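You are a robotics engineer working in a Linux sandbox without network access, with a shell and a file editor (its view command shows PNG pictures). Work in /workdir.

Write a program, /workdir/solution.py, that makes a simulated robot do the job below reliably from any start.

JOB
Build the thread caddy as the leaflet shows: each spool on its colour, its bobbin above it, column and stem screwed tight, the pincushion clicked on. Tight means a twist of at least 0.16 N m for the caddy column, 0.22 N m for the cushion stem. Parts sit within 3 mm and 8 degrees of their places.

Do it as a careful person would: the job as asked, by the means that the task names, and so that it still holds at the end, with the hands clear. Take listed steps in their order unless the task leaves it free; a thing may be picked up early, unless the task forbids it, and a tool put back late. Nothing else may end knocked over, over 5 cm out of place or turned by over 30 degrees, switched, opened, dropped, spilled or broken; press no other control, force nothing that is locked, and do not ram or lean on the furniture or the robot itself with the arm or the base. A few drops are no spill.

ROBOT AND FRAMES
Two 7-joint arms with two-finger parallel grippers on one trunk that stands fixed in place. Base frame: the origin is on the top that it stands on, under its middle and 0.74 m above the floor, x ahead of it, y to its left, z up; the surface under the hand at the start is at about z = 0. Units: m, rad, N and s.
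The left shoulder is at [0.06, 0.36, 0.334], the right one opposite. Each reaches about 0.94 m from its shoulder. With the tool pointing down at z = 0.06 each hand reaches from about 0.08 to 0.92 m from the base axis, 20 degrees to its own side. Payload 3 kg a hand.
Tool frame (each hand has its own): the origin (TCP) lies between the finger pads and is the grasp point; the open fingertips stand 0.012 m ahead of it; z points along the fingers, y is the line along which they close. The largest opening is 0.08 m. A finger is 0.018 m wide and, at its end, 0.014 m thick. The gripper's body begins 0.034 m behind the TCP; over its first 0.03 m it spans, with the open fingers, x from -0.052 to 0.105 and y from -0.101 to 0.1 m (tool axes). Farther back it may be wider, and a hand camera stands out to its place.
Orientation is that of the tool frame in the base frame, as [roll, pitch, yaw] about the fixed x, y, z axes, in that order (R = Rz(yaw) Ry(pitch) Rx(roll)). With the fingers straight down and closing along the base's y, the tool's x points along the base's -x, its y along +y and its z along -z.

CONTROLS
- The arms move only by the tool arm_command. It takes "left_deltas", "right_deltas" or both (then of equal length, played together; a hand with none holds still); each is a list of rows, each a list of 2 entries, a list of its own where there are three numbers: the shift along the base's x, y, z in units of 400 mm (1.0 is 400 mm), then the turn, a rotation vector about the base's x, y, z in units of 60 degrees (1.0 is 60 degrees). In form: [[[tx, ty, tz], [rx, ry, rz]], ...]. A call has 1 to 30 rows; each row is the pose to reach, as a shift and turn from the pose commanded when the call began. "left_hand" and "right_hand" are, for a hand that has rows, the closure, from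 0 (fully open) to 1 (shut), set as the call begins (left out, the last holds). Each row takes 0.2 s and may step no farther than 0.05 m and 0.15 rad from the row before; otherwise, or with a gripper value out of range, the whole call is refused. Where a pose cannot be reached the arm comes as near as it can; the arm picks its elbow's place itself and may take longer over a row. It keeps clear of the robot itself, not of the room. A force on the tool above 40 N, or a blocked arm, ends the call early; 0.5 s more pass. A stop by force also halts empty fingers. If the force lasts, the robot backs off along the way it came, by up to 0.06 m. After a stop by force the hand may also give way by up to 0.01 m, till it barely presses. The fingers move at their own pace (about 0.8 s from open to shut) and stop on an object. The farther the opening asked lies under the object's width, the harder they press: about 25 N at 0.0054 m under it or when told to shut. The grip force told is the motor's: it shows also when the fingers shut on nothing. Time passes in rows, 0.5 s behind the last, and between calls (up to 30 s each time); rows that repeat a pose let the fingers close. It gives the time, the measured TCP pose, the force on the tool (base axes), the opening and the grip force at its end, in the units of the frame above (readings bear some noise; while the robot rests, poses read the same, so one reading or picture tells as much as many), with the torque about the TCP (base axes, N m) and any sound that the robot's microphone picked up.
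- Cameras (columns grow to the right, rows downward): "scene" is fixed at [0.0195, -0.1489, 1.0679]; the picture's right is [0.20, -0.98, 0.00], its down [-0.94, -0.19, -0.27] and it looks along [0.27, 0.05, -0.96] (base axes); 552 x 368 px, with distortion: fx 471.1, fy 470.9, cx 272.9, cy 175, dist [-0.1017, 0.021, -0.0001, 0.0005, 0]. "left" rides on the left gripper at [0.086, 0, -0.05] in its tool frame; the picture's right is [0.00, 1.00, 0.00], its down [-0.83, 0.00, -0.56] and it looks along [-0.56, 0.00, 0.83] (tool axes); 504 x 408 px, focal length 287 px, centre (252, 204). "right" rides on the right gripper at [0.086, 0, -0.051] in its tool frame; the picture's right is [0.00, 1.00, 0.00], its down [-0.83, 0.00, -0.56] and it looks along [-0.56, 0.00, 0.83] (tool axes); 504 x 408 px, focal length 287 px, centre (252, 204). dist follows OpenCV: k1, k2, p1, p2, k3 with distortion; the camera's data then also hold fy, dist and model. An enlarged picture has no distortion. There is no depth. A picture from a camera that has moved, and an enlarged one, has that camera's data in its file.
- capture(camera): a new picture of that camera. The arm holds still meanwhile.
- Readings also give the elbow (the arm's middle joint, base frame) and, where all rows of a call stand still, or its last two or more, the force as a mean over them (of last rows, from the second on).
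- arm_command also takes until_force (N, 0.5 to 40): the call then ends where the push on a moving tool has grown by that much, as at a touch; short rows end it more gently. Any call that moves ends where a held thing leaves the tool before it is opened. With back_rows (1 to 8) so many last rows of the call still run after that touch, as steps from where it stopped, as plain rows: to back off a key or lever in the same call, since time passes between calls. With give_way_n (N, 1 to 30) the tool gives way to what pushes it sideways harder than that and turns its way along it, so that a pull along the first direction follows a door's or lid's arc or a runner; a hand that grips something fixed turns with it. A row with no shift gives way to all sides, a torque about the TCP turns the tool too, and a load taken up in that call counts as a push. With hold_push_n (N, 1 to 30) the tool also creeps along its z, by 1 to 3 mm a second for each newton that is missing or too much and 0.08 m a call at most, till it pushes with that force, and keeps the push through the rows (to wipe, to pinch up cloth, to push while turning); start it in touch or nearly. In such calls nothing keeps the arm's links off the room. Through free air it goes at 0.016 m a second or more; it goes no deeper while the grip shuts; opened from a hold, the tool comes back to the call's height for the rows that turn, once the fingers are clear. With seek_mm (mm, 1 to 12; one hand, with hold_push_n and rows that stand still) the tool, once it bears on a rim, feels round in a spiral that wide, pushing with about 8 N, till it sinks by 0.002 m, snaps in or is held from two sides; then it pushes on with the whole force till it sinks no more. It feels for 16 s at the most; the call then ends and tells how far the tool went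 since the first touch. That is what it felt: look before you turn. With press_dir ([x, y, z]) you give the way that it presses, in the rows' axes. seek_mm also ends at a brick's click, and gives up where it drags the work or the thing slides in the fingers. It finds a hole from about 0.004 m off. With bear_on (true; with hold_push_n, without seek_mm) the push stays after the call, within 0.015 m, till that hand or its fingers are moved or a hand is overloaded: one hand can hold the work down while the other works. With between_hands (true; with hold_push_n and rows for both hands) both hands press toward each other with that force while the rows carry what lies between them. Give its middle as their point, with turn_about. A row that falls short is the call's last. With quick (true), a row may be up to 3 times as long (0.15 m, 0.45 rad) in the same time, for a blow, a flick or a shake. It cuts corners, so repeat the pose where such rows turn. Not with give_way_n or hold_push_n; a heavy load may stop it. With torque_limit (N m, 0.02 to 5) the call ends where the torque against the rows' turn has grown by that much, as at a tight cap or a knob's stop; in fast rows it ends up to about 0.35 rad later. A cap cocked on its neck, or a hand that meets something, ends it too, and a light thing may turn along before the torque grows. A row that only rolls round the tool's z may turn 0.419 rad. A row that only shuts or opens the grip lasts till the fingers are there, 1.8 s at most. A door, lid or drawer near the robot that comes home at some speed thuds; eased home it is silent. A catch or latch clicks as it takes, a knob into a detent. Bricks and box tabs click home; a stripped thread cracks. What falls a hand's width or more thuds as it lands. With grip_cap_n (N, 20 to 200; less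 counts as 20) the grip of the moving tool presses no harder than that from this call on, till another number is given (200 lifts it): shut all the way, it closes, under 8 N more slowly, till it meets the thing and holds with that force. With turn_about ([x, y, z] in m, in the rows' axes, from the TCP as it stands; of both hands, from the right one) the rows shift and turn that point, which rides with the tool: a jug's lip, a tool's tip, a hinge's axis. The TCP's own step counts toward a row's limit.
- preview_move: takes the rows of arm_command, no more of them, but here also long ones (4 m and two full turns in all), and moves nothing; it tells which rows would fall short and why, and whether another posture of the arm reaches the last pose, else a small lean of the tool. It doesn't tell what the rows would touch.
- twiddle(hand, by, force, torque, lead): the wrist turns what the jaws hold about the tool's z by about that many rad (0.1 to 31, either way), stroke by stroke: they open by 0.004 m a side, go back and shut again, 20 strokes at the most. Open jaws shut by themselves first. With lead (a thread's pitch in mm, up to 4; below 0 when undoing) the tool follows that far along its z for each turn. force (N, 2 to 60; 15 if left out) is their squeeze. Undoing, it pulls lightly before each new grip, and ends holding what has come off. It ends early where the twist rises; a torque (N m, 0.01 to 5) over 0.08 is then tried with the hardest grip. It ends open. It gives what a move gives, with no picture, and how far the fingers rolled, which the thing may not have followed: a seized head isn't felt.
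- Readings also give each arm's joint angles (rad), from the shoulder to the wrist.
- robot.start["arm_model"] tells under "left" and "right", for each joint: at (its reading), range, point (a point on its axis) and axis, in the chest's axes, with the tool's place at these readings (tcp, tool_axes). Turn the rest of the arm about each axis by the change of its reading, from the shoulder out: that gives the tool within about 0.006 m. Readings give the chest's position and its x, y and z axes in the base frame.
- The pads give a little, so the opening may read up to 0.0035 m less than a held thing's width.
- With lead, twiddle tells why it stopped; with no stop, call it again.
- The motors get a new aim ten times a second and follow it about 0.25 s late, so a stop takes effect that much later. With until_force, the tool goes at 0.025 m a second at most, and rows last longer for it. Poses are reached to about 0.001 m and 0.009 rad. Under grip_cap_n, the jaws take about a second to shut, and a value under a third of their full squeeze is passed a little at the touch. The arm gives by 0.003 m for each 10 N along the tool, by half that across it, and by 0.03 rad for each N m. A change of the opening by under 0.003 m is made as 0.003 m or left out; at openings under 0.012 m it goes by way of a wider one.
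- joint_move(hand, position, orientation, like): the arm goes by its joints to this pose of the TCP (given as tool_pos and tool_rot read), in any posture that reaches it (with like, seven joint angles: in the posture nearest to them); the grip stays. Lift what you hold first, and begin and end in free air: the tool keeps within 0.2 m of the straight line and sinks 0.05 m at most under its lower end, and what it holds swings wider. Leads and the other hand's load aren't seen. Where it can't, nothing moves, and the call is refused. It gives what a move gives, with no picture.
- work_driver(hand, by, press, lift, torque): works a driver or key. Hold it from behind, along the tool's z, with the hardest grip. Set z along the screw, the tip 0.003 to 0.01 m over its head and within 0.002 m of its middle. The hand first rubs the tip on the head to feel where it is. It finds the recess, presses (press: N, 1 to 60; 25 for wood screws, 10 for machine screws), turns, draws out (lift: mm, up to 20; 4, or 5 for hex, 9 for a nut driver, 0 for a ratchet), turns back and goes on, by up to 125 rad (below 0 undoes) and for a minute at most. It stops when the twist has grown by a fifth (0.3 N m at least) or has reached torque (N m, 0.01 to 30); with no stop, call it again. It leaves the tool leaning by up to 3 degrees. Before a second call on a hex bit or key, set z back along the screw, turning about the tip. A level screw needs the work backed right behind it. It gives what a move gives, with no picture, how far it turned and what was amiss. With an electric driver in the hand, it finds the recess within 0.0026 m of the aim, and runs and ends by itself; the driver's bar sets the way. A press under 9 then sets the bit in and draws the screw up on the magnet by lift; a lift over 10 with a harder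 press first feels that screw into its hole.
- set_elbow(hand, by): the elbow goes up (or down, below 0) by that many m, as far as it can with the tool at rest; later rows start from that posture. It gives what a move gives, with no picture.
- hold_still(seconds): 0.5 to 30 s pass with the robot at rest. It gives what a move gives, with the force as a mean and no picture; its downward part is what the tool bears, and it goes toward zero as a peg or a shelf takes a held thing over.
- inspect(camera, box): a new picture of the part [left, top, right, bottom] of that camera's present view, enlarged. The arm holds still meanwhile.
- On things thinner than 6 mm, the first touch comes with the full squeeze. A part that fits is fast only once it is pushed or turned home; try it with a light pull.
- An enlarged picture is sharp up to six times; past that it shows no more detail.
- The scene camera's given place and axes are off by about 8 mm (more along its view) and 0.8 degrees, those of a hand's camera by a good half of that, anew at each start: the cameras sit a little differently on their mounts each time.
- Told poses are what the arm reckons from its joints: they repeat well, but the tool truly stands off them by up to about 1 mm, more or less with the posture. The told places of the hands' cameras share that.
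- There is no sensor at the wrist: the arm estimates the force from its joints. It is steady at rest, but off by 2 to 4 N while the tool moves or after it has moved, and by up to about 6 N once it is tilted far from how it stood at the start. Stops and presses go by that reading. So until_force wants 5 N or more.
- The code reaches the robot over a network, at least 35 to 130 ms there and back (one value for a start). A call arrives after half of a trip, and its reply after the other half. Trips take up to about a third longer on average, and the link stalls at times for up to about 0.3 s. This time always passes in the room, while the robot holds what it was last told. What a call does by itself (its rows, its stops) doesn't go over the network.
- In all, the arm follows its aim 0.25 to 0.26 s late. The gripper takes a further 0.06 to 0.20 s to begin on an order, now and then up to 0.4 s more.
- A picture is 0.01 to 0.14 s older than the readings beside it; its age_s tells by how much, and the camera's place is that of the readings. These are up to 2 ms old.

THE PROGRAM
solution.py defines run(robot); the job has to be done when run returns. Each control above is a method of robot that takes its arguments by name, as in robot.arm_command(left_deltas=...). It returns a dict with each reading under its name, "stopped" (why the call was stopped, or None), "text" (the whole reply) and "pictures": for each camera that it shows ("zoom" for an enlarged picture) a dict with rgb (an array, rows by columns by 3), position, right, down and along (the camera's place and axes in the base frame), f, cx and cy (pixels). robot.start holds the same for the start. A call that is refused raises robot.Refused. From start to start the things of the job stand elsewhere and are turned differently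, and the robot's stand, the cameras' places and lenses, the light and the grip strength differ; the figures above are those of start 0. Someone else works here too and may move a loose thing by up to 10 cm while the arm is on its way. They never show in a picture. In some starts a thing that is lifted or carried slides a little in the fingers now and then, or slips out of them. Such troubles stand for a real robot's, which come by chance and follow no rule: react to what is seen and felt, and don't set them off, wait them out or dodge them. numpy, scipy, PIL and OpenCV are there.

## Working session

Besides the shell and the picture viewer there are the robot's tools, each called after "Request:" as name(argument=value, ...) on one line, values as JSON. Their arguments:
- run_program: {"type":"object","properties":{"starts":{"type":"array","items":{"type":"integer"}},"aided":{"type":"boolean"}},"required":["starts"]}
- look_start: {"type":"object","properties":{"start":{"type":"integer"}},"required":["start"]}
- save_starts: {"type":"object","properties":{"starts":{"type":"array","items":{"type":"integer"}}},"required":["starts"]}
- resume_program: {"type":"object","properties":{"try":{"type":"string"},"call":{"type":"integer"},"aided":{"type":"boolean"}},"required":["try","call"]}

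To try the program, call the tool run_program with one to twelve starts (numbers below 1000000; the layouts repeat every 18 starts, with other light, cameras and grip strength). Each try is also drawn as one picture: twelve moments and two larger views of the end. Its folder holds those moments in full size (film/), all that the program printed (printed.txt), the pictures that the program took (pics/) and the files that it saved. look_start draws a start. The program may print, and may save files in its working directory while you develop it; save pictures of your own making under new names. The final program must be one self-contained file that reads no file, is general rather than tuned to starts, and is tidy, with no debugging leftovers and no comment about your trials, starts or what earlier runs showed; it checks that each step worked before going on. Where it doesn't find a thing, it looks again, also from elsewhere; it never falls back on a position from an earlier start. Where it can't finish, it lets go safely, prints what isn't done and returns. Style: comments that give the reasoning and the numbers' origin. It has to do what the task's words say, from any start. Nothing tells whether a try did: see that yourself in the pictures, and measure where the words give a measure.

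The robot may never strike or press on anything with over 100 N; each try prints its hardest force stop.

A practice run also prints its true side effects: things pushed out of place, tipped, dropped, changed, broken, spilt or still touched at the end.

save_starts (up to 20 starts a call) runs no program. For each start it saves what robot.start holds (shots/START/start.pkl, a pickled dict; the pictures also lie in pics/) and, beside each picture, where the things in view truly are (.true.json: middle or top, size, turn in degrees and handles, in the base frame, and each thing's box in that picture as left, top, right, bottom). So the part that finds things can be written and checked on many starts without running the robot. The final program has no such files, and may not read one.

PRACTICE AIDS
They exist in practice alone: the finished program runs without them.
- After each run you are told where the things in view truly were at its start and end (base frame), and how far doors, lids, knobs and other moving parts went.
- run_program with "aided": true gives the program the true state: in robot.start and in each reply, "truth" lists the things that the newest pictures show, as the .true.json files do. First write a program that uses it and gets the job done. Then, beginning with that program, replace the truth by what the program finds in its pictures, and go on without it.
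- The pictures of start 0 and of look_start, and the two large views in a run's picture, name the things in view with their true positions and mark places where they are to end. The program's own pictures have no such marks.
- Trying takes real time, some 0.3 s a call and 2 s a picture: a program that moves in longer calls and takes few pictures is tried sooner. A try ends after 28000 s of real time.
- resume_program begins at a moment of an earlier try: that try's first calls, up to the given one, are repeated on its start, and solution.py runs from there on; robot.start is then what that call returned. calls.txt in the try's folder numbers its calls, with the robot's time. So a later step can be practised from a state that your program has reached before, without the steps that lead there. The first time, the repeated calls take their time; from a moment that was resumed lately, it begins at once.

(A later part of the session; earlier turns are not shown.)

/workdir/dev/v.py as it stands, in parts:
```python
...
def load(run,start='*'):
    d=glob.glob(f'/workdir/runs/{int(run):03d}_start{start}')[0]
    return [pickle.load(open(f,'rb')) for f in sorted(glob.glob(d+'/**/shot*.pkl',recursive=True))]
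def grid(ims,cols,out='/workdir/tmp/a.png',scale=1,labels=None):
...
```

```bash
cd /workdir; cat src/20_view.py src/40_chain.py; cat dev/v.py dev/t.py dev/e6.py dev/mk.sh
```

```text
# ---------------------------------------------------------------- measuring in pictures

class View:
    """A picture with the camera's pose, corrected by the hand's calibrated mount."""

    def __init__(self, picture, hand, tool, gap, mount):
        self.rgb, self.hand, self.tool, self.gap = picture["rgb"], hand, tool, gap
        self.f = picture["f"]
        self.centre = np.array([picture["cx"], picture["cy"]]) - 0.5  # pixel i is centred on i + 0.5
        self.size = np.array(self.rgb.shape[1::-1])
        axes = Rotation.from_matrix(np.c_[picture["right"], picture["down"], picture["along"]]).as_matrix()
        self.told = Pose(picture["position"], axes)
        self.set_mount(mount)
        # On a log scale an edge is as strong in shade as in the light.
        self.log = cv2.GaussianBlur(np.log(self.rgb.astype(np.float32) + 25), (0, 0), 1.0)
        self._field = None

    def set_mount(self, mount):
        self.camera = self.told * Pose(mount[:3], turn(mount[3:]))
        self.eye = self.camera.p

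    def project(self, points):
        q = self.camera.local(points)
        return self.centre + self.f * q[..., :2] / np.maximum(q[..., 2:], 1e-3)

    def ray(self, pixel):
        q = (np.asarray(pixel, float) - self.centre) / self.f
        return unit(np.concatenate([q, np.ones_like(q[..., :1])], -1) @ self.camera.R.T)

    def on_level(self, pixel, z):
        ray = self.ray(pixel)
        return self.eye + ray * (z - self.eye[2]) / np.minimum(ray[..., 2:], -1e-3)

    def pixel_size(self, points):
        return np.maximum(self.camera.local(points)[..., 2], 1e-3) / self.f

    def shows(self, points, others=()):
        """Which points lie in the picture and are covered by neither a finger nor one of the others."""
        pixel = self.project(points)
        seen = np.all((pixel > 4) & (pixel < self.size - 5), -1) & (self.camera.local(points)[..., 2] > 0.02)
        eye = self.tool.local(self.eye)
        ray = self.tool.local(points) - eye + 1e-9
        for low, high in finger_boxes(self.gap):
            a, b = (low - 1.5 * MM - eye) / ray, (high + 1.5 * MM - eye) / ray
            enter, leave = np.minimum(a, b).max(-1), np.maximum(a, b).min(-1)
            seen &= (enter > leave) | (enter > 1)
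        for other in others:
            seen[seen] = ~other.hides(points[seen], self.eye, other.pose, 0.8 * MM)
        return seen

    def colours(self, points):
        return sample(self.rgb, self.project(points)).astype(float)

    @property
    def field(self):
        if self._field is None:
            self._field = edge_field(self.log)
        return self._field


def sample(image, pixels):
    """Bilinear samples at an array of pixel places (column, row) of any shape."""
    flat = np.asarray(pixels, np.float32).reshape(-1, 2)
    rows = np.resize(flat, (len(flat) // 512 + 1, 512, 2))
    out = cv2.remap(image, rows, None, cv2.INTER_LINEAR, borderMode=cv2.BORDER_REPLICATE)
    return out.reshape(-1, *image.shape[2:])[:len(flat)].reshape(*np.shape(pixels)[:-1], *image.shape[2:])


def edge_field(log):
    """Each pixel's edge direction as a doubled angle, of length 1 at a clear edge
    and 0 on a plain face. Texture averages out in it and contrast does not count."""
    gx, gy = (cv2.Sobel(log, -1, *order, ksize=3, scale=1 / 8) for order in ((1, 0), (0, 1)))
    xx, xy, yy = dot(gx, gx), dot(gx, gy), dot(gy, gy)
    return np.dstack([xx - yy, 2 * xy]) / (xx + yy + 0.025 ** 2)[..., None]


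def doubled(normals):
    return np.stack([normals[..., 0] ** 2 - normals[..., 1] ** 2, 2 * normals[..., 0] * normals[..., 1]], -1)


def outline(view, part, pose, others=()):
    """The part's edges that the view shows: points in the part, pixels, normals in the picture."""
    step = max(1.0 * MM, 3 * view.pixel_size(pose.p))
    points, tangents = part.edges(pose, view.eye, step)
    seen = view.shows(pose(points), others)
    points, tangents = points[seen], tangents[seen]
    pixels = view.project(pose(points))
    along = unit(view.project(pose(points + 0.1 * MM * tangents)) - pixels)
    return points, pixels, along[:, ::-1] * [1, -1]


def agreement(view, part, pose, others=()):
    """How well the picture's edges bear out this pose: near 0 by chance, 0.5 to 0.9 if right."""
    _, pixels, normals = outline(view, part, pose, others)
    return dot(sample(view.field, pixels), doubled(normals)).mean() if len(pixels) >= 12 else 0.0


def slide(view, part, pose, reach, others=()):
    """The pose shifted across the view, by up to reach, to where the edges agree best."""
    points, pixels, normals = outline(view, part, pose, others)
    if len(pixels) < 12:
        return pose
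    middle = pose(points.mean(0))
    size = view.pixel_size(middle)
    n = int(min(reach / size, 150)) + 1
    low = np.floor(pixels.min(0)).astype(int)
    cell = np.round(pixels).astype(int) - low
    stencil = np.zeros((*(cell.max(0)[::-1] + 1), 2), np.float32)
    np.add.at(stencil, (cell[:, 1], cell[:, 0]), doubled(normals))
    field = np.pad(view.field, ((n, n + 1), (n, n + 1), (0, 0)))
    field = field[low[1]:low[1] + len(stencil) + 2 * n, low[0]:low[0] + stencil.shape[1] + 2 * n]
    score = cv2.GaussianBlur(cv2.matchTemplate(field, stencil, cv2.TM_CCORR), (0, 0), max(1.0, 0.3 * MM / size))
    best = np.array(np.unravel_index(score.argmax(), score.shape))[::-1] - n
    return pose.shifted(view.camera.R[:, :2] @ best * size)


def match(view, part, pose, window, others=()):
    """For each model point the nearest clear edge along its normal, within the window (m)."""
    points, pixels, normals = outline(view, part, pose, others)
    if not len(points):
        return points, pixels, normals
    reach = max(2.0, window / view.pixel_size(pose(points.mean(0))))
    offsets = np.arange(-np.ceil(reach) - 1, np.ceil(reach) + 1.1, 0.5)
    across = pixels[:, None] + offsets[:, None] * normals[:, None]
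    along = normals[:, None, ::-1] * [1, -1]
    profile = sum(sample(view.log, across + k * along) for k in (-1, 0, 1)) / 3
    slope = norm(profile[:, 2:] - profile[:, :-2])
    before, here, after = slope[:, :-2], slope[:, 1:-1], slope[:, 2:]
    offsets = offsets[2:-2]
    merit = (here >= before) * (here > after) * here / (here + 0.04) * np.exp(-0.7 * (offsets / reach) ** 2)
    row, best = np.arange(len(points)), merit.argmax(1)
    a, b, c = before[row, best], here[row, best], after[row, best]
    found = offsets[best] + 0.25 * (a - c) / np.minimum(a - 2 * b + c, -1e-9)
    good = merit[row, best] > 0.22
    return points[good], (pixels + found[:, None] * normals)[good], normals[good]


def misses(view, pose, matches):
    """Distances (m) between the model's edges and the picture's."""
    points, pixels, normals = matches
    return dot(view.project(pose(points)) - pixels, normals) * view.pixel_size(pose(points))


def fit(views, part, guess, spread, others=(), prior=None, axes=np.eye(3), window=1.5 * MM):
    """Refines a pose until the model's edges lie on the pictures'. spread gives,
    in the given axes, how far each shift and turn may be expected from prior."""
    prior = prior or guess
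    scale = np.kron(np.eye(2), axes) * np.asarray(spread)
    pose = guess
    for width in np.geomspace(window, 0.4 * MM, 5):
        found = [match(v, part, pose, width, others) for v in views]
        count = sum(len(m[0]) for m in found)
        if count < 10:
            break
        for _ in range(3):
            error = np.concatenate([misses(v, pose, m) for v, m in zip(views, found)])
            slopes = np.array([np.concatenate([misses(v, pose.nudged(1e-5 * e), m) for v, m in zip(views, found)])
                               - error for e in np.eye(6)]).T / 1e-5
            # Neighbouring points err alike, so all together count as 30 of 0.1 mm each.
            weight = 30 / count / (0.1 * MM) ** 2 / (1 + (error / (0.3 * width)) ** 2) ** 2
            off = np.r_[pose.p - prior.p, rotvec(pose.R @ prior.R.T)]
            J = slopes @ scale
            normal = J.T @ (weight[:, None] * J) + np.eye(6)
            pose = prior.nudged(scale @ np.linalg.solve(normal, J.T @ (weight * (slopes @ off - error))))
    return pose


# ---------------------------------------------------------------- the arms' shape and reach

def angle_about(axis, a, b):
    return np.arctan2(dot(np.cross(a, b), axis), dot(a, b) - dot(a, axis) * dot(b, axis))


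def two_turns(k1, k2, a, b, branch):
    """Angles for which spin(k1) spin(k2) a = b (Paden and Kahan's second problem)."""
    c, n = k1 @ k2, np.cross(k1, k2)
    u = (dot(b, k1) - c * dot(a, k2)) / (1 - c * c)
    v = (dot(a, k2) - c * dot(b, k1)) / (1 - c * c)
    w = branch * np.sqrt((dot(a, a) - u * u - v * v - 2 * u * v * c) / (n @ n))
    between = u[..., None] * k1 + v[..., None] * k2 + w[..., None] * n
    return angle_about(k1, between, b), angle_about(k2, a, between)


class Chain:
    """An arm's kinematics, from the joint axes that robot.start tells."""

    def __init__(self, start, hand):
        model, chest = start["arm_model"][hand], np.array(start["chest position"])
        self.at = np.array(model["at"])
        self.low, self.high = np.array(model["range"]).T
        self.points, self.axes = np.array(model["point"]) + chest, unit(np.array(model["axis"]))
        self.tool = Pose(model["tcp"] + chest, Rotation.from_matrix(np.array(model["tool_axes"]).T).as_matrix())
        self.shoulder = self.points[1]

    def forward(self, q):
        """TCP, tool axes and joint points for one posture or many."""
        R, t, joints = np.eye(3), np.zeros(q.shape[:-1] + (3,)), []
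        for i in range(7):
            joints.append(apply(R, self.points[i]) + t)
            R = R @ spin(self.axes[i], q[..., i] - self.at[i])
            t = joints[-1] - apply(R, self.points[i])
        return apply(R, self.tool.p) + t, R @ self.tool.R, np.stack(joints, -2)

    def pose(self, q):
        return Pose(*self.forward(q)[:2])

    def postures(self, pose):
        """All postures for a tool pose. Once the last joint is chosen, the wrist's
        place fixes the elbow angle and the other joints follow in closed form."""
        last, wrist_branch, shoulder_branch = (
            g.ravel() for g in np.meshgrid(np.linspace(self.low[6], self.high[6], 200), [1, -1], [1, -1]))
        S, E, W, F = self.points[[1, 3, 5, 6]]
        k = self.axes
        R7 = pose.R @ self.tool.R.T
        R6 = R7 @ spin(k[6], self.at[6] - last)
        wrist = pose.p + R7 @ (F - self.tool.p) + apply(R6, W - F)
        a, b = S - E, W - E
        bend = angle_about(k[3], a, b)
        with np.errstate(invalid="ignore"):
            d4 = np.sign(bend) * np.arccos((a @ a + b @ b - norm(wrist - S) ** 2) / (2 * norm(a) * norm(b))) - bend
            R4 = spin(k[3], d4)
            d5, d6 = two_turns(k[4], k[5], apply(flip(R6), S - wrist), apply(flip(R4), a) - b, wrist_branch)
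            R3 = R6 @ flip(R4 @ spin(k[4], d5) @ spin(k[5], d6))
            d1, d2 = two_turns(k[0], k[1], k[2], apply(R3, k[2]), shoulder_branch)
            d3 = angle_about(k[2], k[3], apply(flip(spin(k[0], d1) @ spin(k[1], d2)) @ R3, k[3]))
        middle = (self.low + self.high) / 2
        q = middle + wrap(np.c_[d1, d2, d3, d4, d5, d6, last - self.at[6]] + self.at - middle)
        return q[self.slack(q) > 0.06]

    def slack(self, q):
        return np.minimum(q - self.low, self.high - q).min(-1)

    def strain(self, q):
        """0 for a relaxed posture: elbow up, wrist not rolled over, joints off their stops."""
        near_stop = np.clip(0.3 - np.minimum(q - self.low, self.high - q), 0, None)
        return 0.5 * q[..., 2] ** 2 + 0.2 * q[..., 4] ** 2 + 40 * (near_stop ** 2).sum(-1)

    def follow(self, q, pose):
        """The posture that a straight move from q to the pose ends in, by least
        joint motion as the arm moves itself; None if a joint nears its stop."""
        for _ in range(40):
            tcp, R, joints = self.forward(q)
            error = np.r_[pose.p - tcp, 0.3 * rotvec(pose.R @ R.T)]
            if norm(error) < 0.3 * MM:
                return q
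            axes, turned = [], np.eye(3)
            for i in range(7):
                axes.append(turned @ self.axes[i])
                turned = turned @ spin(self.axes[i], q[i] - self.at[i])
            J = np.c_[np.cross(axes, tcp - joints), 0.3 * np.array(axes)].T
            step = J.T @ np.linalg.solve(J @ J.T + 1e-5 * np.eye(6), error)
            q = q + step / max(1.0, np.abs(step).max() / 0.12)
            if self.slack(q) < 0.05:
                return None
        return None

    def balls(self, q):
        """Upper arm, forearm and wrist as a row of balls (x, y, z, radius)."""
        _, R, joints = self.forward(q)
        S, knuckle, E, W, F = joints[[1, 2, 3, 5, 6]]
        limbs = ((S, knuckle, 0.07, 5), (E, W, 0.07, 7), (W, F - 0.11 * R[:, 2], 0.06, 2),
                 (F - 0.06 * R[:, 2], F, 0.05, 1))
        return np.vstack([np.c_[np.linspace(a, b, n), np.full(n, r)] for a, b, r, n in limbs])

    def pedestal(self):
        """The fixed part under the shoulder, as balls."""
        return np.array([[*at_height(self.shoulder, z), 0.075] for z in np.arange(0.02, 0.34, 0.03)])


# The hand in tool axes, measured in side views: palm, the box on its back,
# the camera, the camera's bar and the wrist's flange with its handle.
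HAND_BOXES = np.array([[(-0.020, -0.101, -0.105), (0.020, 0.101, -0.034)],
                       [(-0.052, -0.016, -0.085), (-0.020, 0.016, -0.045)],
                       [(0.072, -0.020, -0.085), (0.108, 0.020, -0.050)],
                       [(0.020, -0.008, -0.100), (0.080, 0.008, -0.064)],
                       [(-0.070, -0.105, -0.160), (0.070, 0.105, -0.105)]])
CORNERS = np.array(list(itertools.product((0, 1), repeat=3)))


def hand_boxes(gap):
    return np.vstack([HAND_BOXES, finger_boxes(gap)])


def clearance(tool, boxes, balls, floor=0.0):
    """Least distance (up to 5 cm) from boxes in tool axes to the balls and the floor."""
    lowest = (tool.p[2] + np.where(CORNERS, boxes[:, 1:], boxes[:, :1]) @ tool.R[2]).min() - floor
    centres = tool.local(balls[:, :3])
    margin = balls[:, 3:] + 0.05
    near = np.all((centres > boxes[:, 0].min(0) - margin) & (centres < boxes[:, 1].max(0) + margin), 1)
    outside = np.maximum(boxes[:, 0] - centres[near, None], centres[near, None] - boxes[:, 1])
    distance = norm(np.maximum(outside, 0)) + np.minimum(outside.max(-1), 0) - balls[near, 3:]
    return min(0.05, lowest, distance.min(initial=1))


def gap_between(a, b):
    """Least distance between two sets of balls."""
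    return (norm(a[:, None, :3] - b[:, :3]) - a[:, 3:] - b[:, 3]).min(initial=1)


import sys,pickle,glob,cv2,numpy as np
def load(run,start='*'):
    d=glob.glob(f'/workdir/runs/{int(run):03d}_start{start}')[0]
    return [pickle.load(open(f,'rb')) for f in sorted(glob.glob(d+'/**/shot*.pkl',recursive=True))]
def grid(ims,cols,out='/workdir/tmp/a.png',scale=1,labels=None):
    h=max(i.shape[0] for i in ims); w=max(i.shape[1] for i in ims)
    rows=(len(ims)+cols-1)//cols
    G=np.zeros((rows*h,cols*w,3),np.uint8)
    for k,i in enumerate(ims):
        i=np.ascontiguousarray(i).copy()
        if labels: cv2.putText(i,str(labels[k]),(4,16),0,0.5,(255,255,0),1,cv2.LINE_AA)
        G[k//cols*h:k//cols*h+i.shape[0],k%cols*w:k%cols*w+i.shape[1]]=i
    if scale!=1: G=cv2.resize(G,None,fx=scale,fy=scale,interpolation=cv2.INTER_AREA if scale<1 else cv2.INTER_CUBIC)
    cv2.imwrite(out,G[:,:,::-1])
if __name__=='__main__':
    S=load(sys.argv[1]); idx=eval(sys.argv[2]) if len(sys.argv)>2 else range(len(S))
    idx=[i for i in idx if i<len(S)]
    grid([S[i]['rgb'] for i in idx],int(sys.argv[3]) if len(sys.argv)>3 else 3,scale=float(sys.argv[4]) if len(sys.argv)>4 else 1,labels=[f"{i} {S[i]['tag']}" for i in idx])
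import glob,sys
exec(''.join(open(f).read() for f in sorted(glob.glob('/workdir/src/[0-8]*.py'))))
from v import *
np.set_printoptions(precision=2,suppress=True,linewidth=170)
CAL3={'right':np.r_[np.array([3,-2.1,7])*MM,np.radians([.64,-.28,-.1])],'left':np.r_[np.array([-2.9,.7,-2.1])*MM,np.radians([-.1,-.17,.35])]}
def mkview(s,mount=None):
    h=s['cam']; r=s['read']
    tool=Pose(r[h+'_tool_pos'],Rotation.from_euler('xyz',r[h+'_tool_rot']).as_matrix())
    return View(s,h,tool,r[h+'_finger_gap'],CAL3[h] if mount is None else mount)
def draw(view,items,others=(),k=1):
    im=cv2.resize(view.rgb,None,fx=k,fy=k,interpolation=cv2.INTER_CUBIC)
    for part,pose,*col in items:
        _,px,_=outline(view,part,pose,[o for o in others if o is not part])
        for p in (px+0.5)*k-0.5: cv2.circle(im,tuple(np.round(p*16).astype(int)),10,col[0] if col else (0,255,255),-1,cv2.LINE_AA,4)
    return im
import pickle
def run(robot):
    last=[robot.start]; n=[0]
    K={h:Chain(robot.start,h) for h in HANDS}
    def snap(h,box=None,tag=''):
        r=robot.capture(camera=h) if box is None else robot.inspect(camera=h,box=box)
        d=dict(r['pictures']['zoom' if box else h]); d.update(tag=tag,cam=h,read={k:v for k,v in last[0].items() if k not in('pictures','text','arm_model','truth')},truth=r.get('truth'))
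        pickle.dump(d,open('shot%03d.pkl'%n[0],'wb')); n[0]+=1
    def goq(h,q):
        P=K[h].pose(np.array(q,float))
        last[0]=robot.joint_move(hand=h,position=P.p.tolist(),orientation=Rotation.from_matrix(P.R).as_euler('xyz').tolist(),like=list(map(float,q)))
        e=np.abs(np.array(last[0][h+'_joint angles'])-q).max()
        if e>0.15 or last[0]['stopped']: print('DEV',h,np.round(q,2),last[0][h+'_joint angles'],last[0]['stopped'])
    def go(h,p,heading,pitch):
        q=K[h].postures(Pose(p,hand_axes(heading,pitch))); goq(h,q[np.argmin(K[h].strain(q))])
    rows=lambda h:[[[0,0,(0.40-last[0][h+'_tool_pos'][2])/0.4*(i+1)/4],[0,0,0]] for i in range(4)]
    last[0]=robot.arm_command(left_deltas=rows('left'),right_deltas=rows('right'))
    park=[-1.2,-0.3,0,2.2,0,1.24,-0.8]
    goq('right',park)
    quads=[[0,0,264,214],[240,0,504,214],[0,150,264,364],[240,150,504,364]]
    for h,st in (('left',[((0.40,0.45,0.36),0,-0.45),((0.40,0.12,0.36),0,-0.45),((0.42,0.0,0.37),np.pi,-0.15),((0.42,0.4,0.37),np.pi,-0.15)]),
                 ('right',[((0.40,-0.30,0.36),0,-0.45),((0.40,0.0,0.36),0,-0.45),((0.42,0.2,0.37),np.pi,-0.15),((0.42,-0.25,0.37),np.pi,-0.15)])):
        for p,hd,pt in st:
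            go(h,p,hd,pt); snap(h,tag='full')
            for b in quads: snap(h,b,'quad')
        goq(h,park)
#!/bin/bash
cat /workdir/src/[0-8]*.py "$@" > /workdir/solution.py
```

```bash
cd /workdir/dev; cat > s1.py <<'E'
from t import *
S=load(10,10)
full=[s for s in S if s['tag']=='full']
grid([s['rgb'] for s in full],4,labels=[f"{i} {s['cam']}" for i,s in enumerate(full)])
for t in S[0]['truth'] or []: print(t)
E
python3 s1.py | cut -c1-250; ls ../shots/3 ../shots/3/pics; python3 -c "
import json;d=json.load(open('/workdir/shots/3/pics/000_scene.true.json'));print(json.dumps(d)[:1500])"
```

```text
{'name': 'caddy tier', 'centre': [0.366, -0.09, 0.043], 'size': [0.128, 0.128, 0.078], 'yaw': -93.0, 'tilt': 0, 'foot_top_z': [0.004, 0.082]}
{'name': 'silk spool', 'centre': [0.256, 0.037, 0.029], 'size': [0.029, 0.029, 0.05], 'yaw': -74.0, 'tilt': 0, 'foot_top_z': [0.004, 0.054]}
{'name': 'silk bobbin', 'centre': [0.223, 0.462, 0.01], 'size': [0.021, 0.021, 0.012], 'yaw': 134.0, 'tilt': 0, 'foot_top_z': [0.004, 0.016]}
{'name': 'silk spool', 'centre': [0.425, 0.392, 0.029], 'size': [0.029, 0.029, 0.05], 'yaw': -93.0, 'tilt': 0, 'foot_top_z': [0.004, 0.054]}
{'name': 'silk bobbin', 'centre': [0.239, -0.011, 0.01], 'size': [0.021, 0.021, 0.012], 'yaw': -165.0, 'tilt': 0, 'foot_top_z': [0.004, 0.016]}
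{'name': 'silk spool', 'centre': [0.357, 0.549, 0.029], 'size': [0.029, 0.029, 0.05], 'yaw': -93.0, 'tilt': 0, 'foot_top_z': [0.004, 0.054]}
{'name': 'silk spool', 'centre': [0.35, 0.393, 0.029], 'size': [0.029, 0.029, 0.05], 'yaw': -93.0, 'tilt': 0, 'foot_top_z': [0.004, 0.054]}
{'name': 'silk spool', 'centre': [0.342, 0.033, 0.029], 'size': [0.029, 0.029, 0.05], 'yaw': -93.0, 'tilt': 0, 'foot_top_z': [0.004, 0.054]}
{'name': 'silk bobbin', 'centre': [0.287, 0.561, 0.01], 'size': [0.021, 0.021, 0.012], 'yaw': -47.0, 'tilt': 0, 'foot_top_z': [0.004, 0.016]}
{'name': 'silk spool', 'centre': [0.353, 0.471, 0.029], 'size': [0.029, 0.029, 0.05], 'yaw': -93.0, 'tilt': 0, 'foot_top_z': [0.004, 0.054]}
{'name': 'silk bobbin', 'centre': [0.222, -0.073, 0.01], 'size': [0.021, 0.021, 0.012], 'yaw': -93.0, 'tilt': 0, 'foot_top_z': [0.004, 0.016]}
{'name': 'silk spool', 'centre': [0.301, 0.484, 0.029], 'size': [0.029, 0.029, 0.05], 'yaw': 88.0, 'tilt': 0, 'foot_top_z': [0.004, 0.054]}
{'name': 'silk bobbin', 'centre': [0.296, 0.387, 0.01], 'size': [0.021, 0.021, 0.012], 'yaw': -48.0, 'tilt': 0, 'foot_top_z': [0.004, 0.016]}
{'name': 'silk spool', 'centre': [0.299, 0.428, 0.029], 'size': [0.029, 0.029, 0.05], 'yaw': -93.0, 'tilt': 0, 'foot_top_z': [0.004, 0.054]}
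{'name': 'silk bobbin', 'centre': [0.25, 0.504, 0.01], 'size': [0.021, 0.021, 0.012], 'yaw': -93.0, 'tilt': 0, 'foot_top_z': [0.004, 0.016]}
{'name': 'caddy column', 'centre': [0.435, 0.547, 0.065], 'size': [0.032, 0.032, 0.122], 'yaw': -93.0, 'tilt': 0, 'foot_top_z': [0.004, 0.126]}
../shots/3:
pics
start.pkl

../shots/3/pics:
000_left.json
000_left.png
000_left.true.json
000_right.json
000_right.png
000_right.true.json
000_scene.json
000_scene.png
000_scene.true.json
{"time_s": 0.0, "things": [{"name": "caddy tier", "centre": [0.361, -0.217, 0.043], "size": [0.128, 0.128, 0.078], "yaw": -97.0, "tilt": 0, "foot_top_z": [0.004, 0.082], "box": [320, 42, 369, 93]}, {"name": "silk spool", "centre": [0.287, -0.087, 0.029], "size": [0.029, 0.029, 0.05], "yaw": -97.0, "tilt": 0, "foot_top_z": [0.004, 0.054], "box": [351, 98, 366, 122]}, {"name": "silk bobbin", "centre": [0.33, 0.33, 0.01], "size": [0.021, 0.021, 0.012], "yaw": 86.0, "tilt": 0, "foot_top_z": [0.004, 0.016], "box": [267, 243, 277, 255]}, {"name": "silk spool", "centre": [0.455, 0.26, 0.029], "size": [0.029, 0.029, 0.05], "yaw": -97.0, "tilt": 0, "foot_top_z": [0.004, 0.054], "box": [223, 184, 239, 209]}, {"name": "silk bobbin", "centre": [0.256, -0.172, 0.01], "size": [0.021, 0.021, 0.012], "yaw": -179.0, "tilt": 0, "foot_top_z": [0.004, 0.016], "box": [373, 92, 382, 102]}, {"name": "silk spool", "centre": [0.399, 0.421, 0.029], "size": [0.029, 0.029, 0.05], "yaw": -97.0, "tilt": 0, "foot_top_z": [0.004, 0.054], "box": [210, 258, 229, 283]}, {"name": "silk bobbin", "centre": [0.157, -0.222, 0.006], "size": [0.021, 0.021, 0.012], "yaw": 26.0, "tilt": 0, "foot_top_z": [0.0, 0.012], "box": [415, 93, 424, 101]}, {"name": "silk spool", "centre": [0.38, 0.266, 0.029], "size": [0.029, 0.029, 0.05], "yaw": -97.0, "tilt":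 0, "foot_top_z": [0.004, 0.054], "box": [255, 198, 270, 223]}, {"name": "silk bobbin", "centre": [0.246, -0.067, 0.01], "size": [0.021, 0.021, 0.012], "yaw": -75.0, "tilt"
```

View /workdir/tmp/a.png

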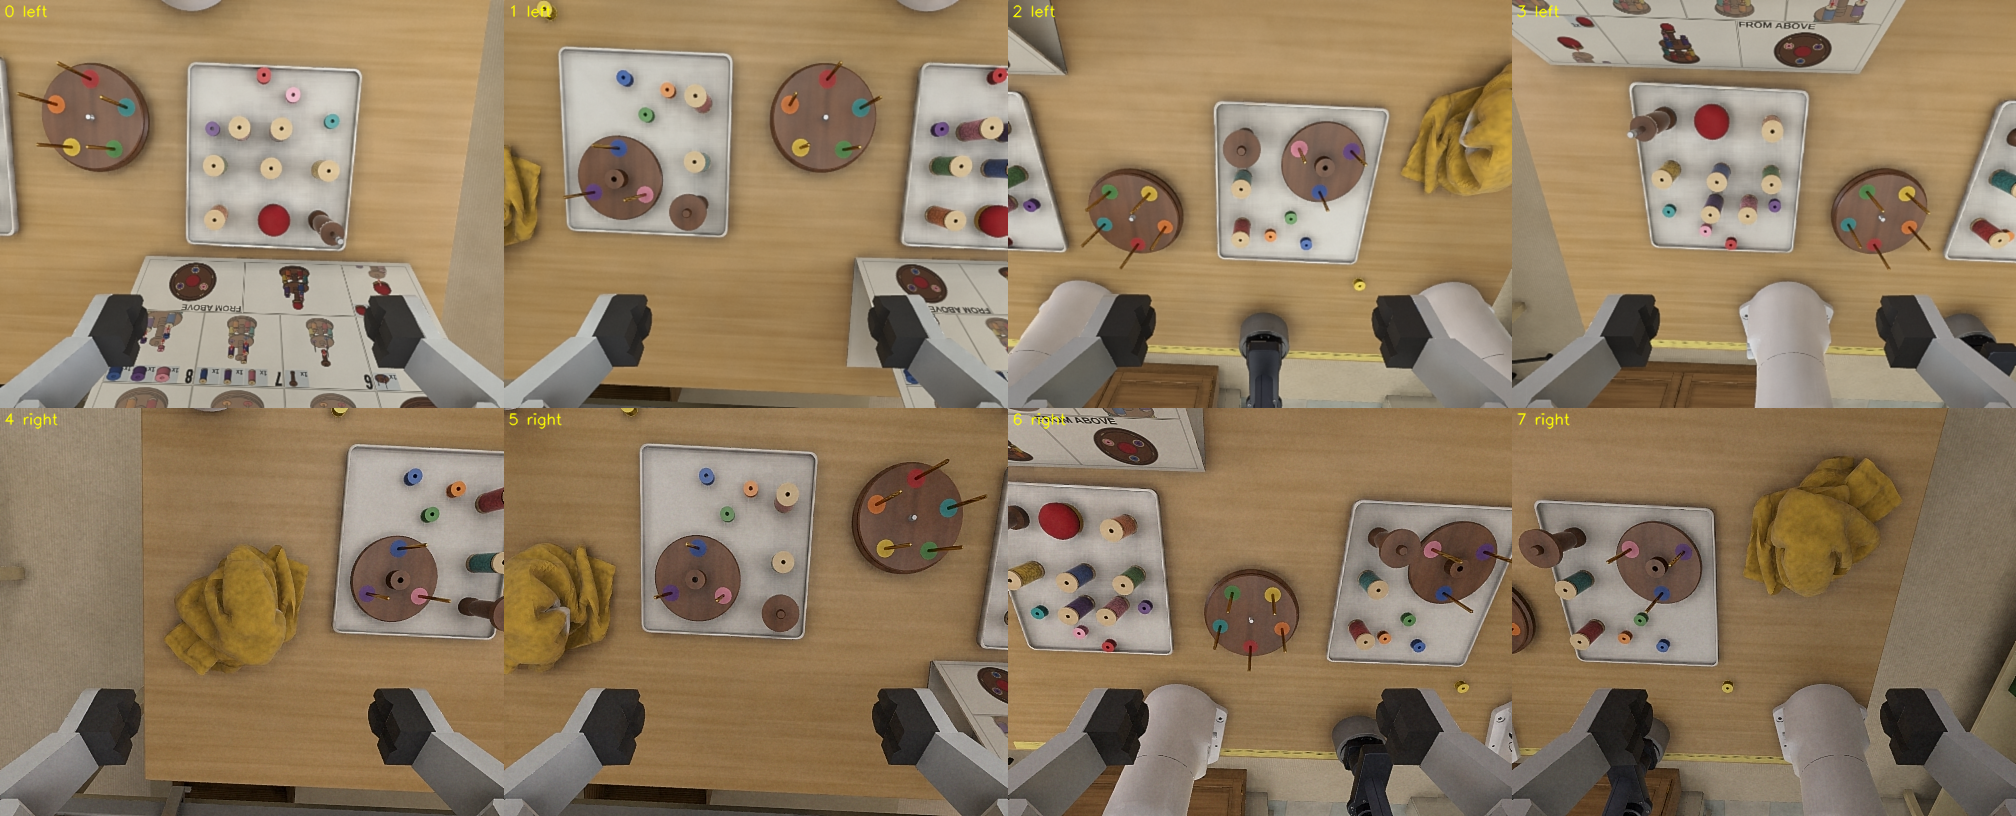

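```bash
cd /workdir/dev; cat > s2.py <<'E'
import json,glob,numpy as np
for s in range(18):
    T={}
    for f in glob.glob(f'/workdir/shots/{s}/pics/*.true.json'):
        for t in json.load(open(f))['things']:
            T[(t['name'],tuple(t['centre']))]=t
    print(s,len(T),' '.join(f"{k[0].split()[-1][:3]}({k[1][0]:.2f},{k[1][1]:.2f})"+(f"T{v['tilt']}" if v.get('tilt') else '') for k,v in sorted(T.items())))
E
python3 s2.py; ls ../runs; ls ../runs/010_start10 | head -50
```

```text
0 16 tie(0.38,-0.42) bob(0.18,0.10) bob(0.19,0.14) bob(0.19,0.03) bob(0.20,0.19) bob(0.23,-0.37) bob(0.28,-0.36) bob(0.29,-0.41) spo(0.25,0.09) spo(0.25,0.18) spo(0.28,-0.30) spo(0.29,0.03) spo(0.29,0.11) spo(0.30,0.19) spo(0.34,-0.30) spo(0.37,0.04)
1 16 tie(0.39,-0.20) bob(0.18,-0.28) bob(0.24,-0.16) bob(0.26,-0.10) bob(0.26,0.35) bob(0.29,0.45) bob(0.30,-0.15) bob(0.34,0.27) spo(0.30,-0.08) spo(0.33,0.32) spo(0.34,0.41) spo(0.36,-0.08) spo(0.38,0.28) spo(0.39,0.36) spo(0.39,0.44) spo(0.46,0.28)
2 16 tie(0.45,-0.26) bob(0.18,-0.34) bob(0.25,0.36) bob(0.26,0.25) bob(0.26,0.21) bob(0.28,-0.16) bob(0.32,-0.27) bob(0.34,-0.23) spo(0.31,0.33) spo(0.31,0.23) spo(0.35,-0.15) spo(0.36,0.36) spo(0.36,0.28) spo(0.36,0.20) spo(0.39,-0.14) spo(0.44,0.20)
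3 16 tie(0.36,-0.22) bob(0.16,-0.22) bob(0.21,-0.15) bob(0.25,-0.07) bob(0.26,-0.17) bob(0.29,0.29) bob(0.30,0.44) bob(0.33,0.33) spo(0.29,-0.09) spo(0.34,0.29) spo(0.34,0.40) spo(0.35,-0.09) spo(0.38,0.27) spo(0.39,0.34) spo(0.40,0.42) spo(0.46,0.26)
4 16 col(0.37,0.60) tie(0.39,-0.04) ste(0.41,0.09) bob(0.04,-0.13) bob(0.24,-0.04) bob(0.24,0.01) bob(0.24,0.41) bob(0.28,0.02) spo(0.24,0.56) spo(0.24,0.47) spo(0.28,0.07) spo(0.29,0.59) spo(0.29,0.51) spo(0.30,0.44) spo(0.34,0.08) spo(0.37,0.44)
5 16 tie(0.39,-0.23) bob(0.22,-0.31) bob(0.26,0.38) bob(0.28,0.26) bob(0.28,-0.08) bob(0.28,0.32) bob(0.28,-0.13) bob(0.32,-0.09) spo(0.30,-0.20) spo(0.30,0.40) spo(0.33,0.27) spo(0.38,0.26) spo(0.38,0.34) spo(0.38,0.41) spo(0.39,-0.11) spo(0.45,0.26)
6 16 tie(0.35,-0.17) bob(0.18,-0.15) bob(0.21,0.34) bob(0.21,0.41) bob(0.21,0.47) bob(0.22,-0.11) bob(0.22,-0.16) bob(0.23,0.29) spo(0.24,-0.07) spo(0.26,0.34) spo(0.27,0.39) spo(0.31,0.31) spo(0.31,0.39) spo(0.31,0.47) spo(0.32,-0.05) spo(0.39,0.31)
7 16 tie(0.36,-0.04) bob(0.08,-0.10) bob(0.18,0.59) bob(0.18,0.43) bob(0.18,0.49) bob(0.20,0.08) bob(0.23,0.02) bob(0.27,-0.02) spo(0.23,0.47) spo(0.23,0.56) spo(0.27,0.08) spo(0.28,0.43) spo(0.28,0.51) spo(0.28,0.59) spo(0.33,0.09) spo(0.35,0.43)
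8 16 tie(0.36,-0.19) bob(0.21,-0.08) bob(0.23,0.31) bob(0.24,0.38) bob(0.24,0.43) bob(0.25,-0.12) bob(0.26,-0.16) bob(0.28,0.26) spo(0.26,-0.08) spo(0.28,0.33) spo(0.29,0.40) spo(0.32,-0.07) spo(0.34,0.27) spo(0.34,0.35) spo(0.34,0.43) spo(0.41,0.27)
9 16 tie(0.44,-0.27) bob(0.18,-0.35) bob(0.24,0.35) bob(0.25,0.24) bob(0.25,0.19) bob(0.26,-0.22) bob(0.26,-0.16) bob(0.28,-0.28) spo(0.29,0.32) spo(0.29,0.26) spo(0.32,-0.17) spo(0.34,0.36) spo(0.34,0.28) spo(0.35,0.20) spo(0.40,-0.15) spo(0.42,0.21)
10 16 col(0.43,0.55) tie(0.37,-0.09) bob(0.22,-0.07) bob(0.22,0.46) bob(0.24,-0.01) bob(0.25,0.50) bob(0.29,0.56) bob(0.30,0.39) spo(0.26,0.04) spo(0.30,0.43) spo(0.30,0.48) spo(0.34,0.03) spo(0.35,0.39) spo(0.35,0.47) spo(0.36,0.55) spo(0.42,0.39)
11 16 tie(0.39,-0.14) bob(0.20,0.37) bob(0.21,-0.03) bob(0.23,0.32) bob(0.23,-0.12) bob(0.25,0.49) bob(0.26,0.41) bob(0.30,-0.06) spo(0.27,0.45) spo(0.27,0.36) spo(0.30,-0.13) spo(0.32,0.48) spo(0.32,0.40) spo(0.33,0.33) spo(0.35,-0.02) spo(0.40,0.33)
12 16 tie(0.37,-0.22) bob(0.14,-0.20) bob(0.22,-0.15) bob(0.23,-0.10) bob(0.28,-0.19) bob(0.28,0.33) bob(0.29,0.44) bob(0.31,0.26) spo(0.25,0.27) spo(0.29,-0.09) spo(0.34,0.37) spo(0.35,-0.09) spo(0.38,0.27) spo(0.38,0.34) spo(0.39,0.42) spo(0.45,0.26)
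13 16 col(0.43,0.34) tie(0.39,-0.30) ste(0.42,-0.18) bob(0.22,-0.36) bob(0.24,-0.23) bob(0.25,-0.20) bob(0.28,0.17) bob(0.29,-0.17) spo(0.29,-0.28) spo(0.30,0.22) spo(0.30,0.31) spo(0.35,0.18) spo(0.35,0.26) spo(0.35,0.34) spo(0.36,-0.18) spo(0.42,0.18)
14 16 col(0.48,0.40) tie(0.40,-0.24) ste(0.44,-0.12) pin(0.47,0.33) bob(0.27,0.30) bob(0.29,0.25) bob(0.29,0.36) bob(0.34,0.33) spo(0.28,0.41) spo(0.29,-0.13) spo(0.34,0.28) spo(0.38,-0.12) spo(0.39,0.25) spo(0.40,0.32) spo(0.40,0.40) spo(0.47,0.24)
15 16 tie(0.41,-0.15) bob(0.13,-0.16) bob(0.25,-0.13) bob(0.27,-0.03) bob(0.29,-0.09) bob(0.29,0.40) bob(0.34,0.48) bob(0.36,0.31) spo(0.31,-0.04) spo(0.37,0.36) spo(0.37,0.42) spo(0.38,-0.02) spo(0.41,0.32) spo(0.42,0.39) spo(0.44,0.47) spo(0.48,0.31)
16 16 tie(0.40,-0.11) bob(0.27,0.02) bob(0.27,0.39) bob(0.27,0.54) bob(0.27,0.43) bob(0.29,0.49) bob(0.30,-0.09) bob(0.31,-0.04) spo(0.33,0.01) spo(0.34,0.39) spo(0.34,0.46) spo(0.38,0.02) spo(0.39,0.38) spo(0.39,0.45) spo(0.39,0.53) spo(0.46,0.38)
17 16 tie(0.45,-0.27) bob(0.24,0.36) bob(0.24,0.18) bob(0.27,0.26) bob(0.29,-0.40) bob(0.30,-0.22) bob(0.30,-0.28) bob(0.34,-0.22) spo(0.29,0.31) spo(0.30,0.20) spo(0.34,0.36) spo(0.34,-0.16) spo(0.34,0.28) spo(0.35,0.20) spo(0.40,-0.15) spo(0.43,0.21)
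002_start3
003_start3
004_start3
005_start3
006_start3
007_start3
008_start3
009_start0
009_start7
010_start1
010_start10
010_start11
010_start14
010_start16
010_start17
010_start2
010_start4
010_start6
010_start8
calls.txt
film
film.png
pics
printed.txt
shot000.pkl
shot001.pkl
shot002.pkl
shot003.pkl
shot004.pkl
shot005.pkl
shot006.pkl
shot007.pkl
shot008.pkl
shot009.pkl
shot010.pkl
shot011.pkl
shot012.pkl
shot013.pkl
shot014.pkl
shot015.pkl
shot016.pkl
shot017.pkl
shot018.pkl
shot019.pkl
shot020.pkl
shot021.pkl
shot022.pkl
shot023.pkl
shot024.pkl
shot025.pkl
shot026.pkl
shot027.pkl
shot028.pkl
shot029.pkl
shot030.pkl
shot031.pkl
shot032.pkl
shot033.pkl
shot034.pkl
shot035.pkl
shot036.pkl
shot037.pkl
shot038.pkl
shot039.pkl
solution.py
```

```bash
cd /workdir/dev; cat > s1.py <<'E'
from t import *
ims=[];lab=[]
for st in (11,14):
    S=load(10,st)
    full=[s for s in S if s['tag']=='full']
    for i in (0,1,6,7): ims.append(full[i]['rgb']); lab.append(f"{st}:{i}")
grid(ims,4,labels=lab)
E
python3 s1.py | cut -c1-250
```

```text
(no output)
```

View /workdir/tmp/a.png

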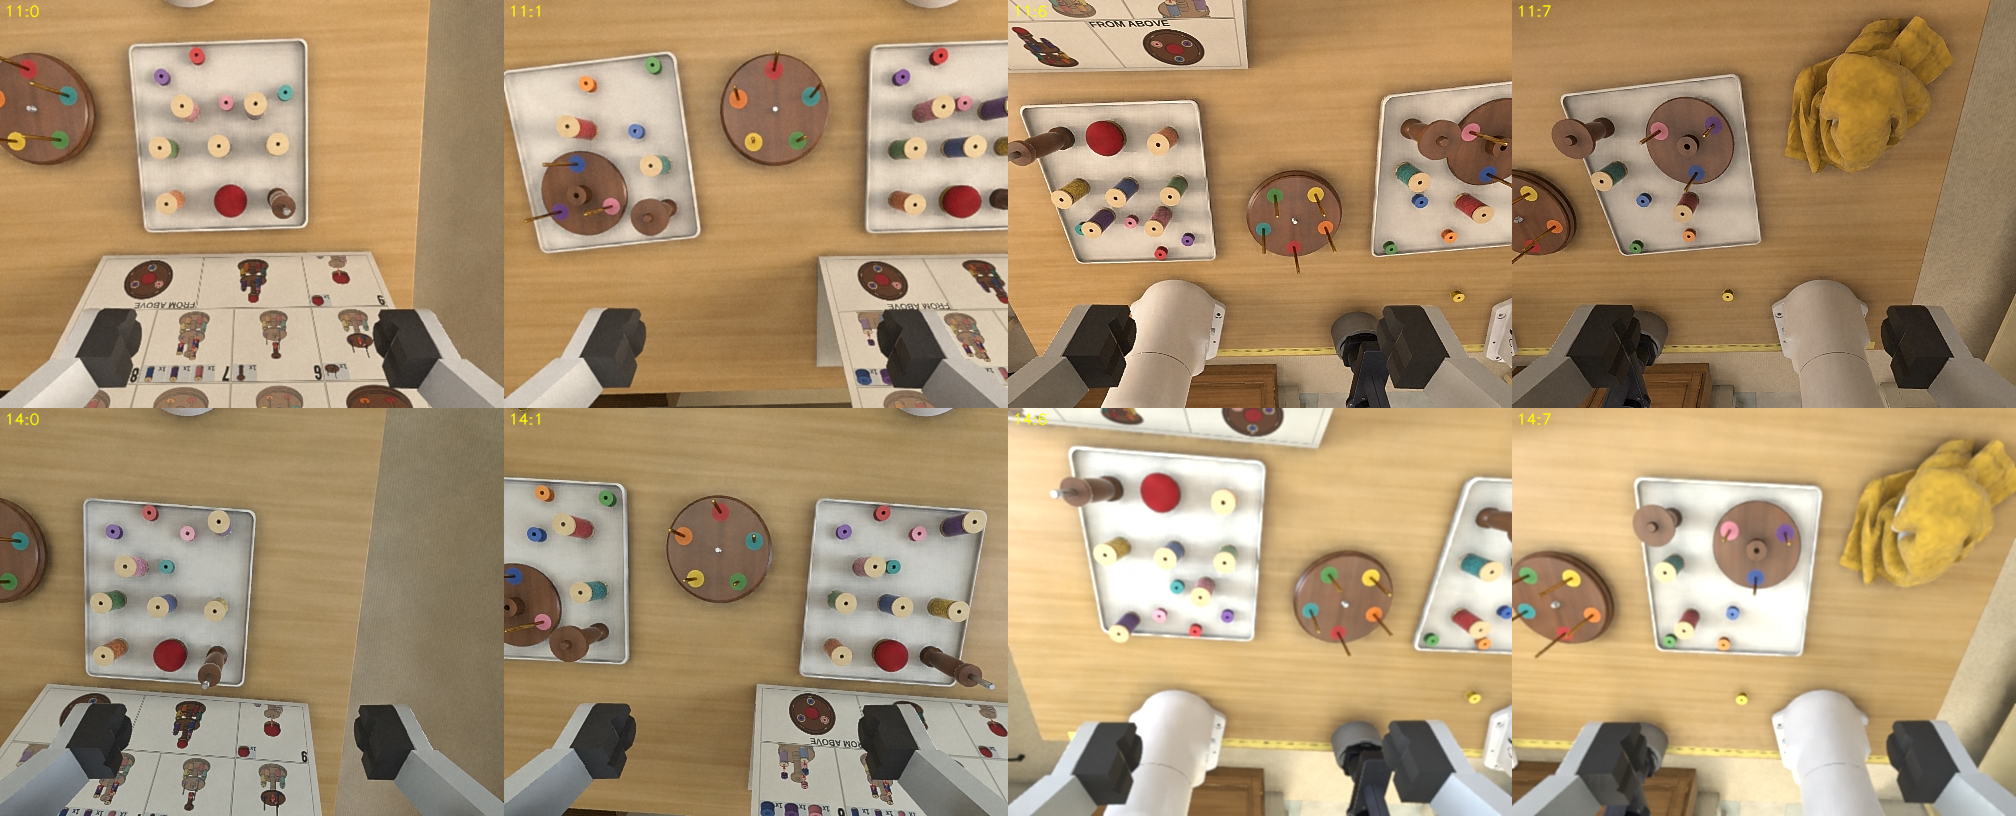

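```bash
cd /workdir/dev; python3 - <<'E'
from v import *
for r in (5,7,8):
    S=load(r); print(r,[(i,s['cam'][0],s['tag']) for i,s in enumerate(S)])
E
python3 v.py 7 "range(0,40)" 8 0.5
```

```text
5 [(0, 'l', ''), (1, 'l', 'above'), (2, 'l', 'whole'), (3, 'r', 'full'), (4, 'r', 'base'), (5, 'r', 'col'), (6, 'r', 'full'), (7, 'r', 'base'), (8, 'r', 'col'), (9, 'r', 'full'), (10, 'r', 'base'), (11, 'r', 'full'), (12, 'r', 'base'), (13, 'r', 'full'), (14, 'r', 'base'), (15, 'l', 'full'), (16, 'l', 'tier'), (17, 'l', 'stem'), (18, 'l', 'full'), (19, 'l', 'tier'), (20, 'l', 'stem'), (21, 'l', 'full'), (22, 'l', 'tier'), (23, 'l', 'stem'), (24, 'l', 'full'), (25, 'l', 'tier'), (26, 'l', 'stem')]
7 [(0, 'l', 'pad'), (1, 'l', ''), (2, 'l', 'col'), (3, 'l', ''), (4, 'l', 'cush'), (5, 'l', 'spool'), (6, 'r', ''), (7, 'r', 'stem'), (8, 'r', 'base'), (9, 'r', 'before'), (10, 'r', 'after')]
8 [(0, 'l', 'held'), (1, 'l', 'over'), (2, 'l', 'touch'), (3, 'l', 'tw'), (4, 'l', 'tw'), (5, 'l', 'end')]
```

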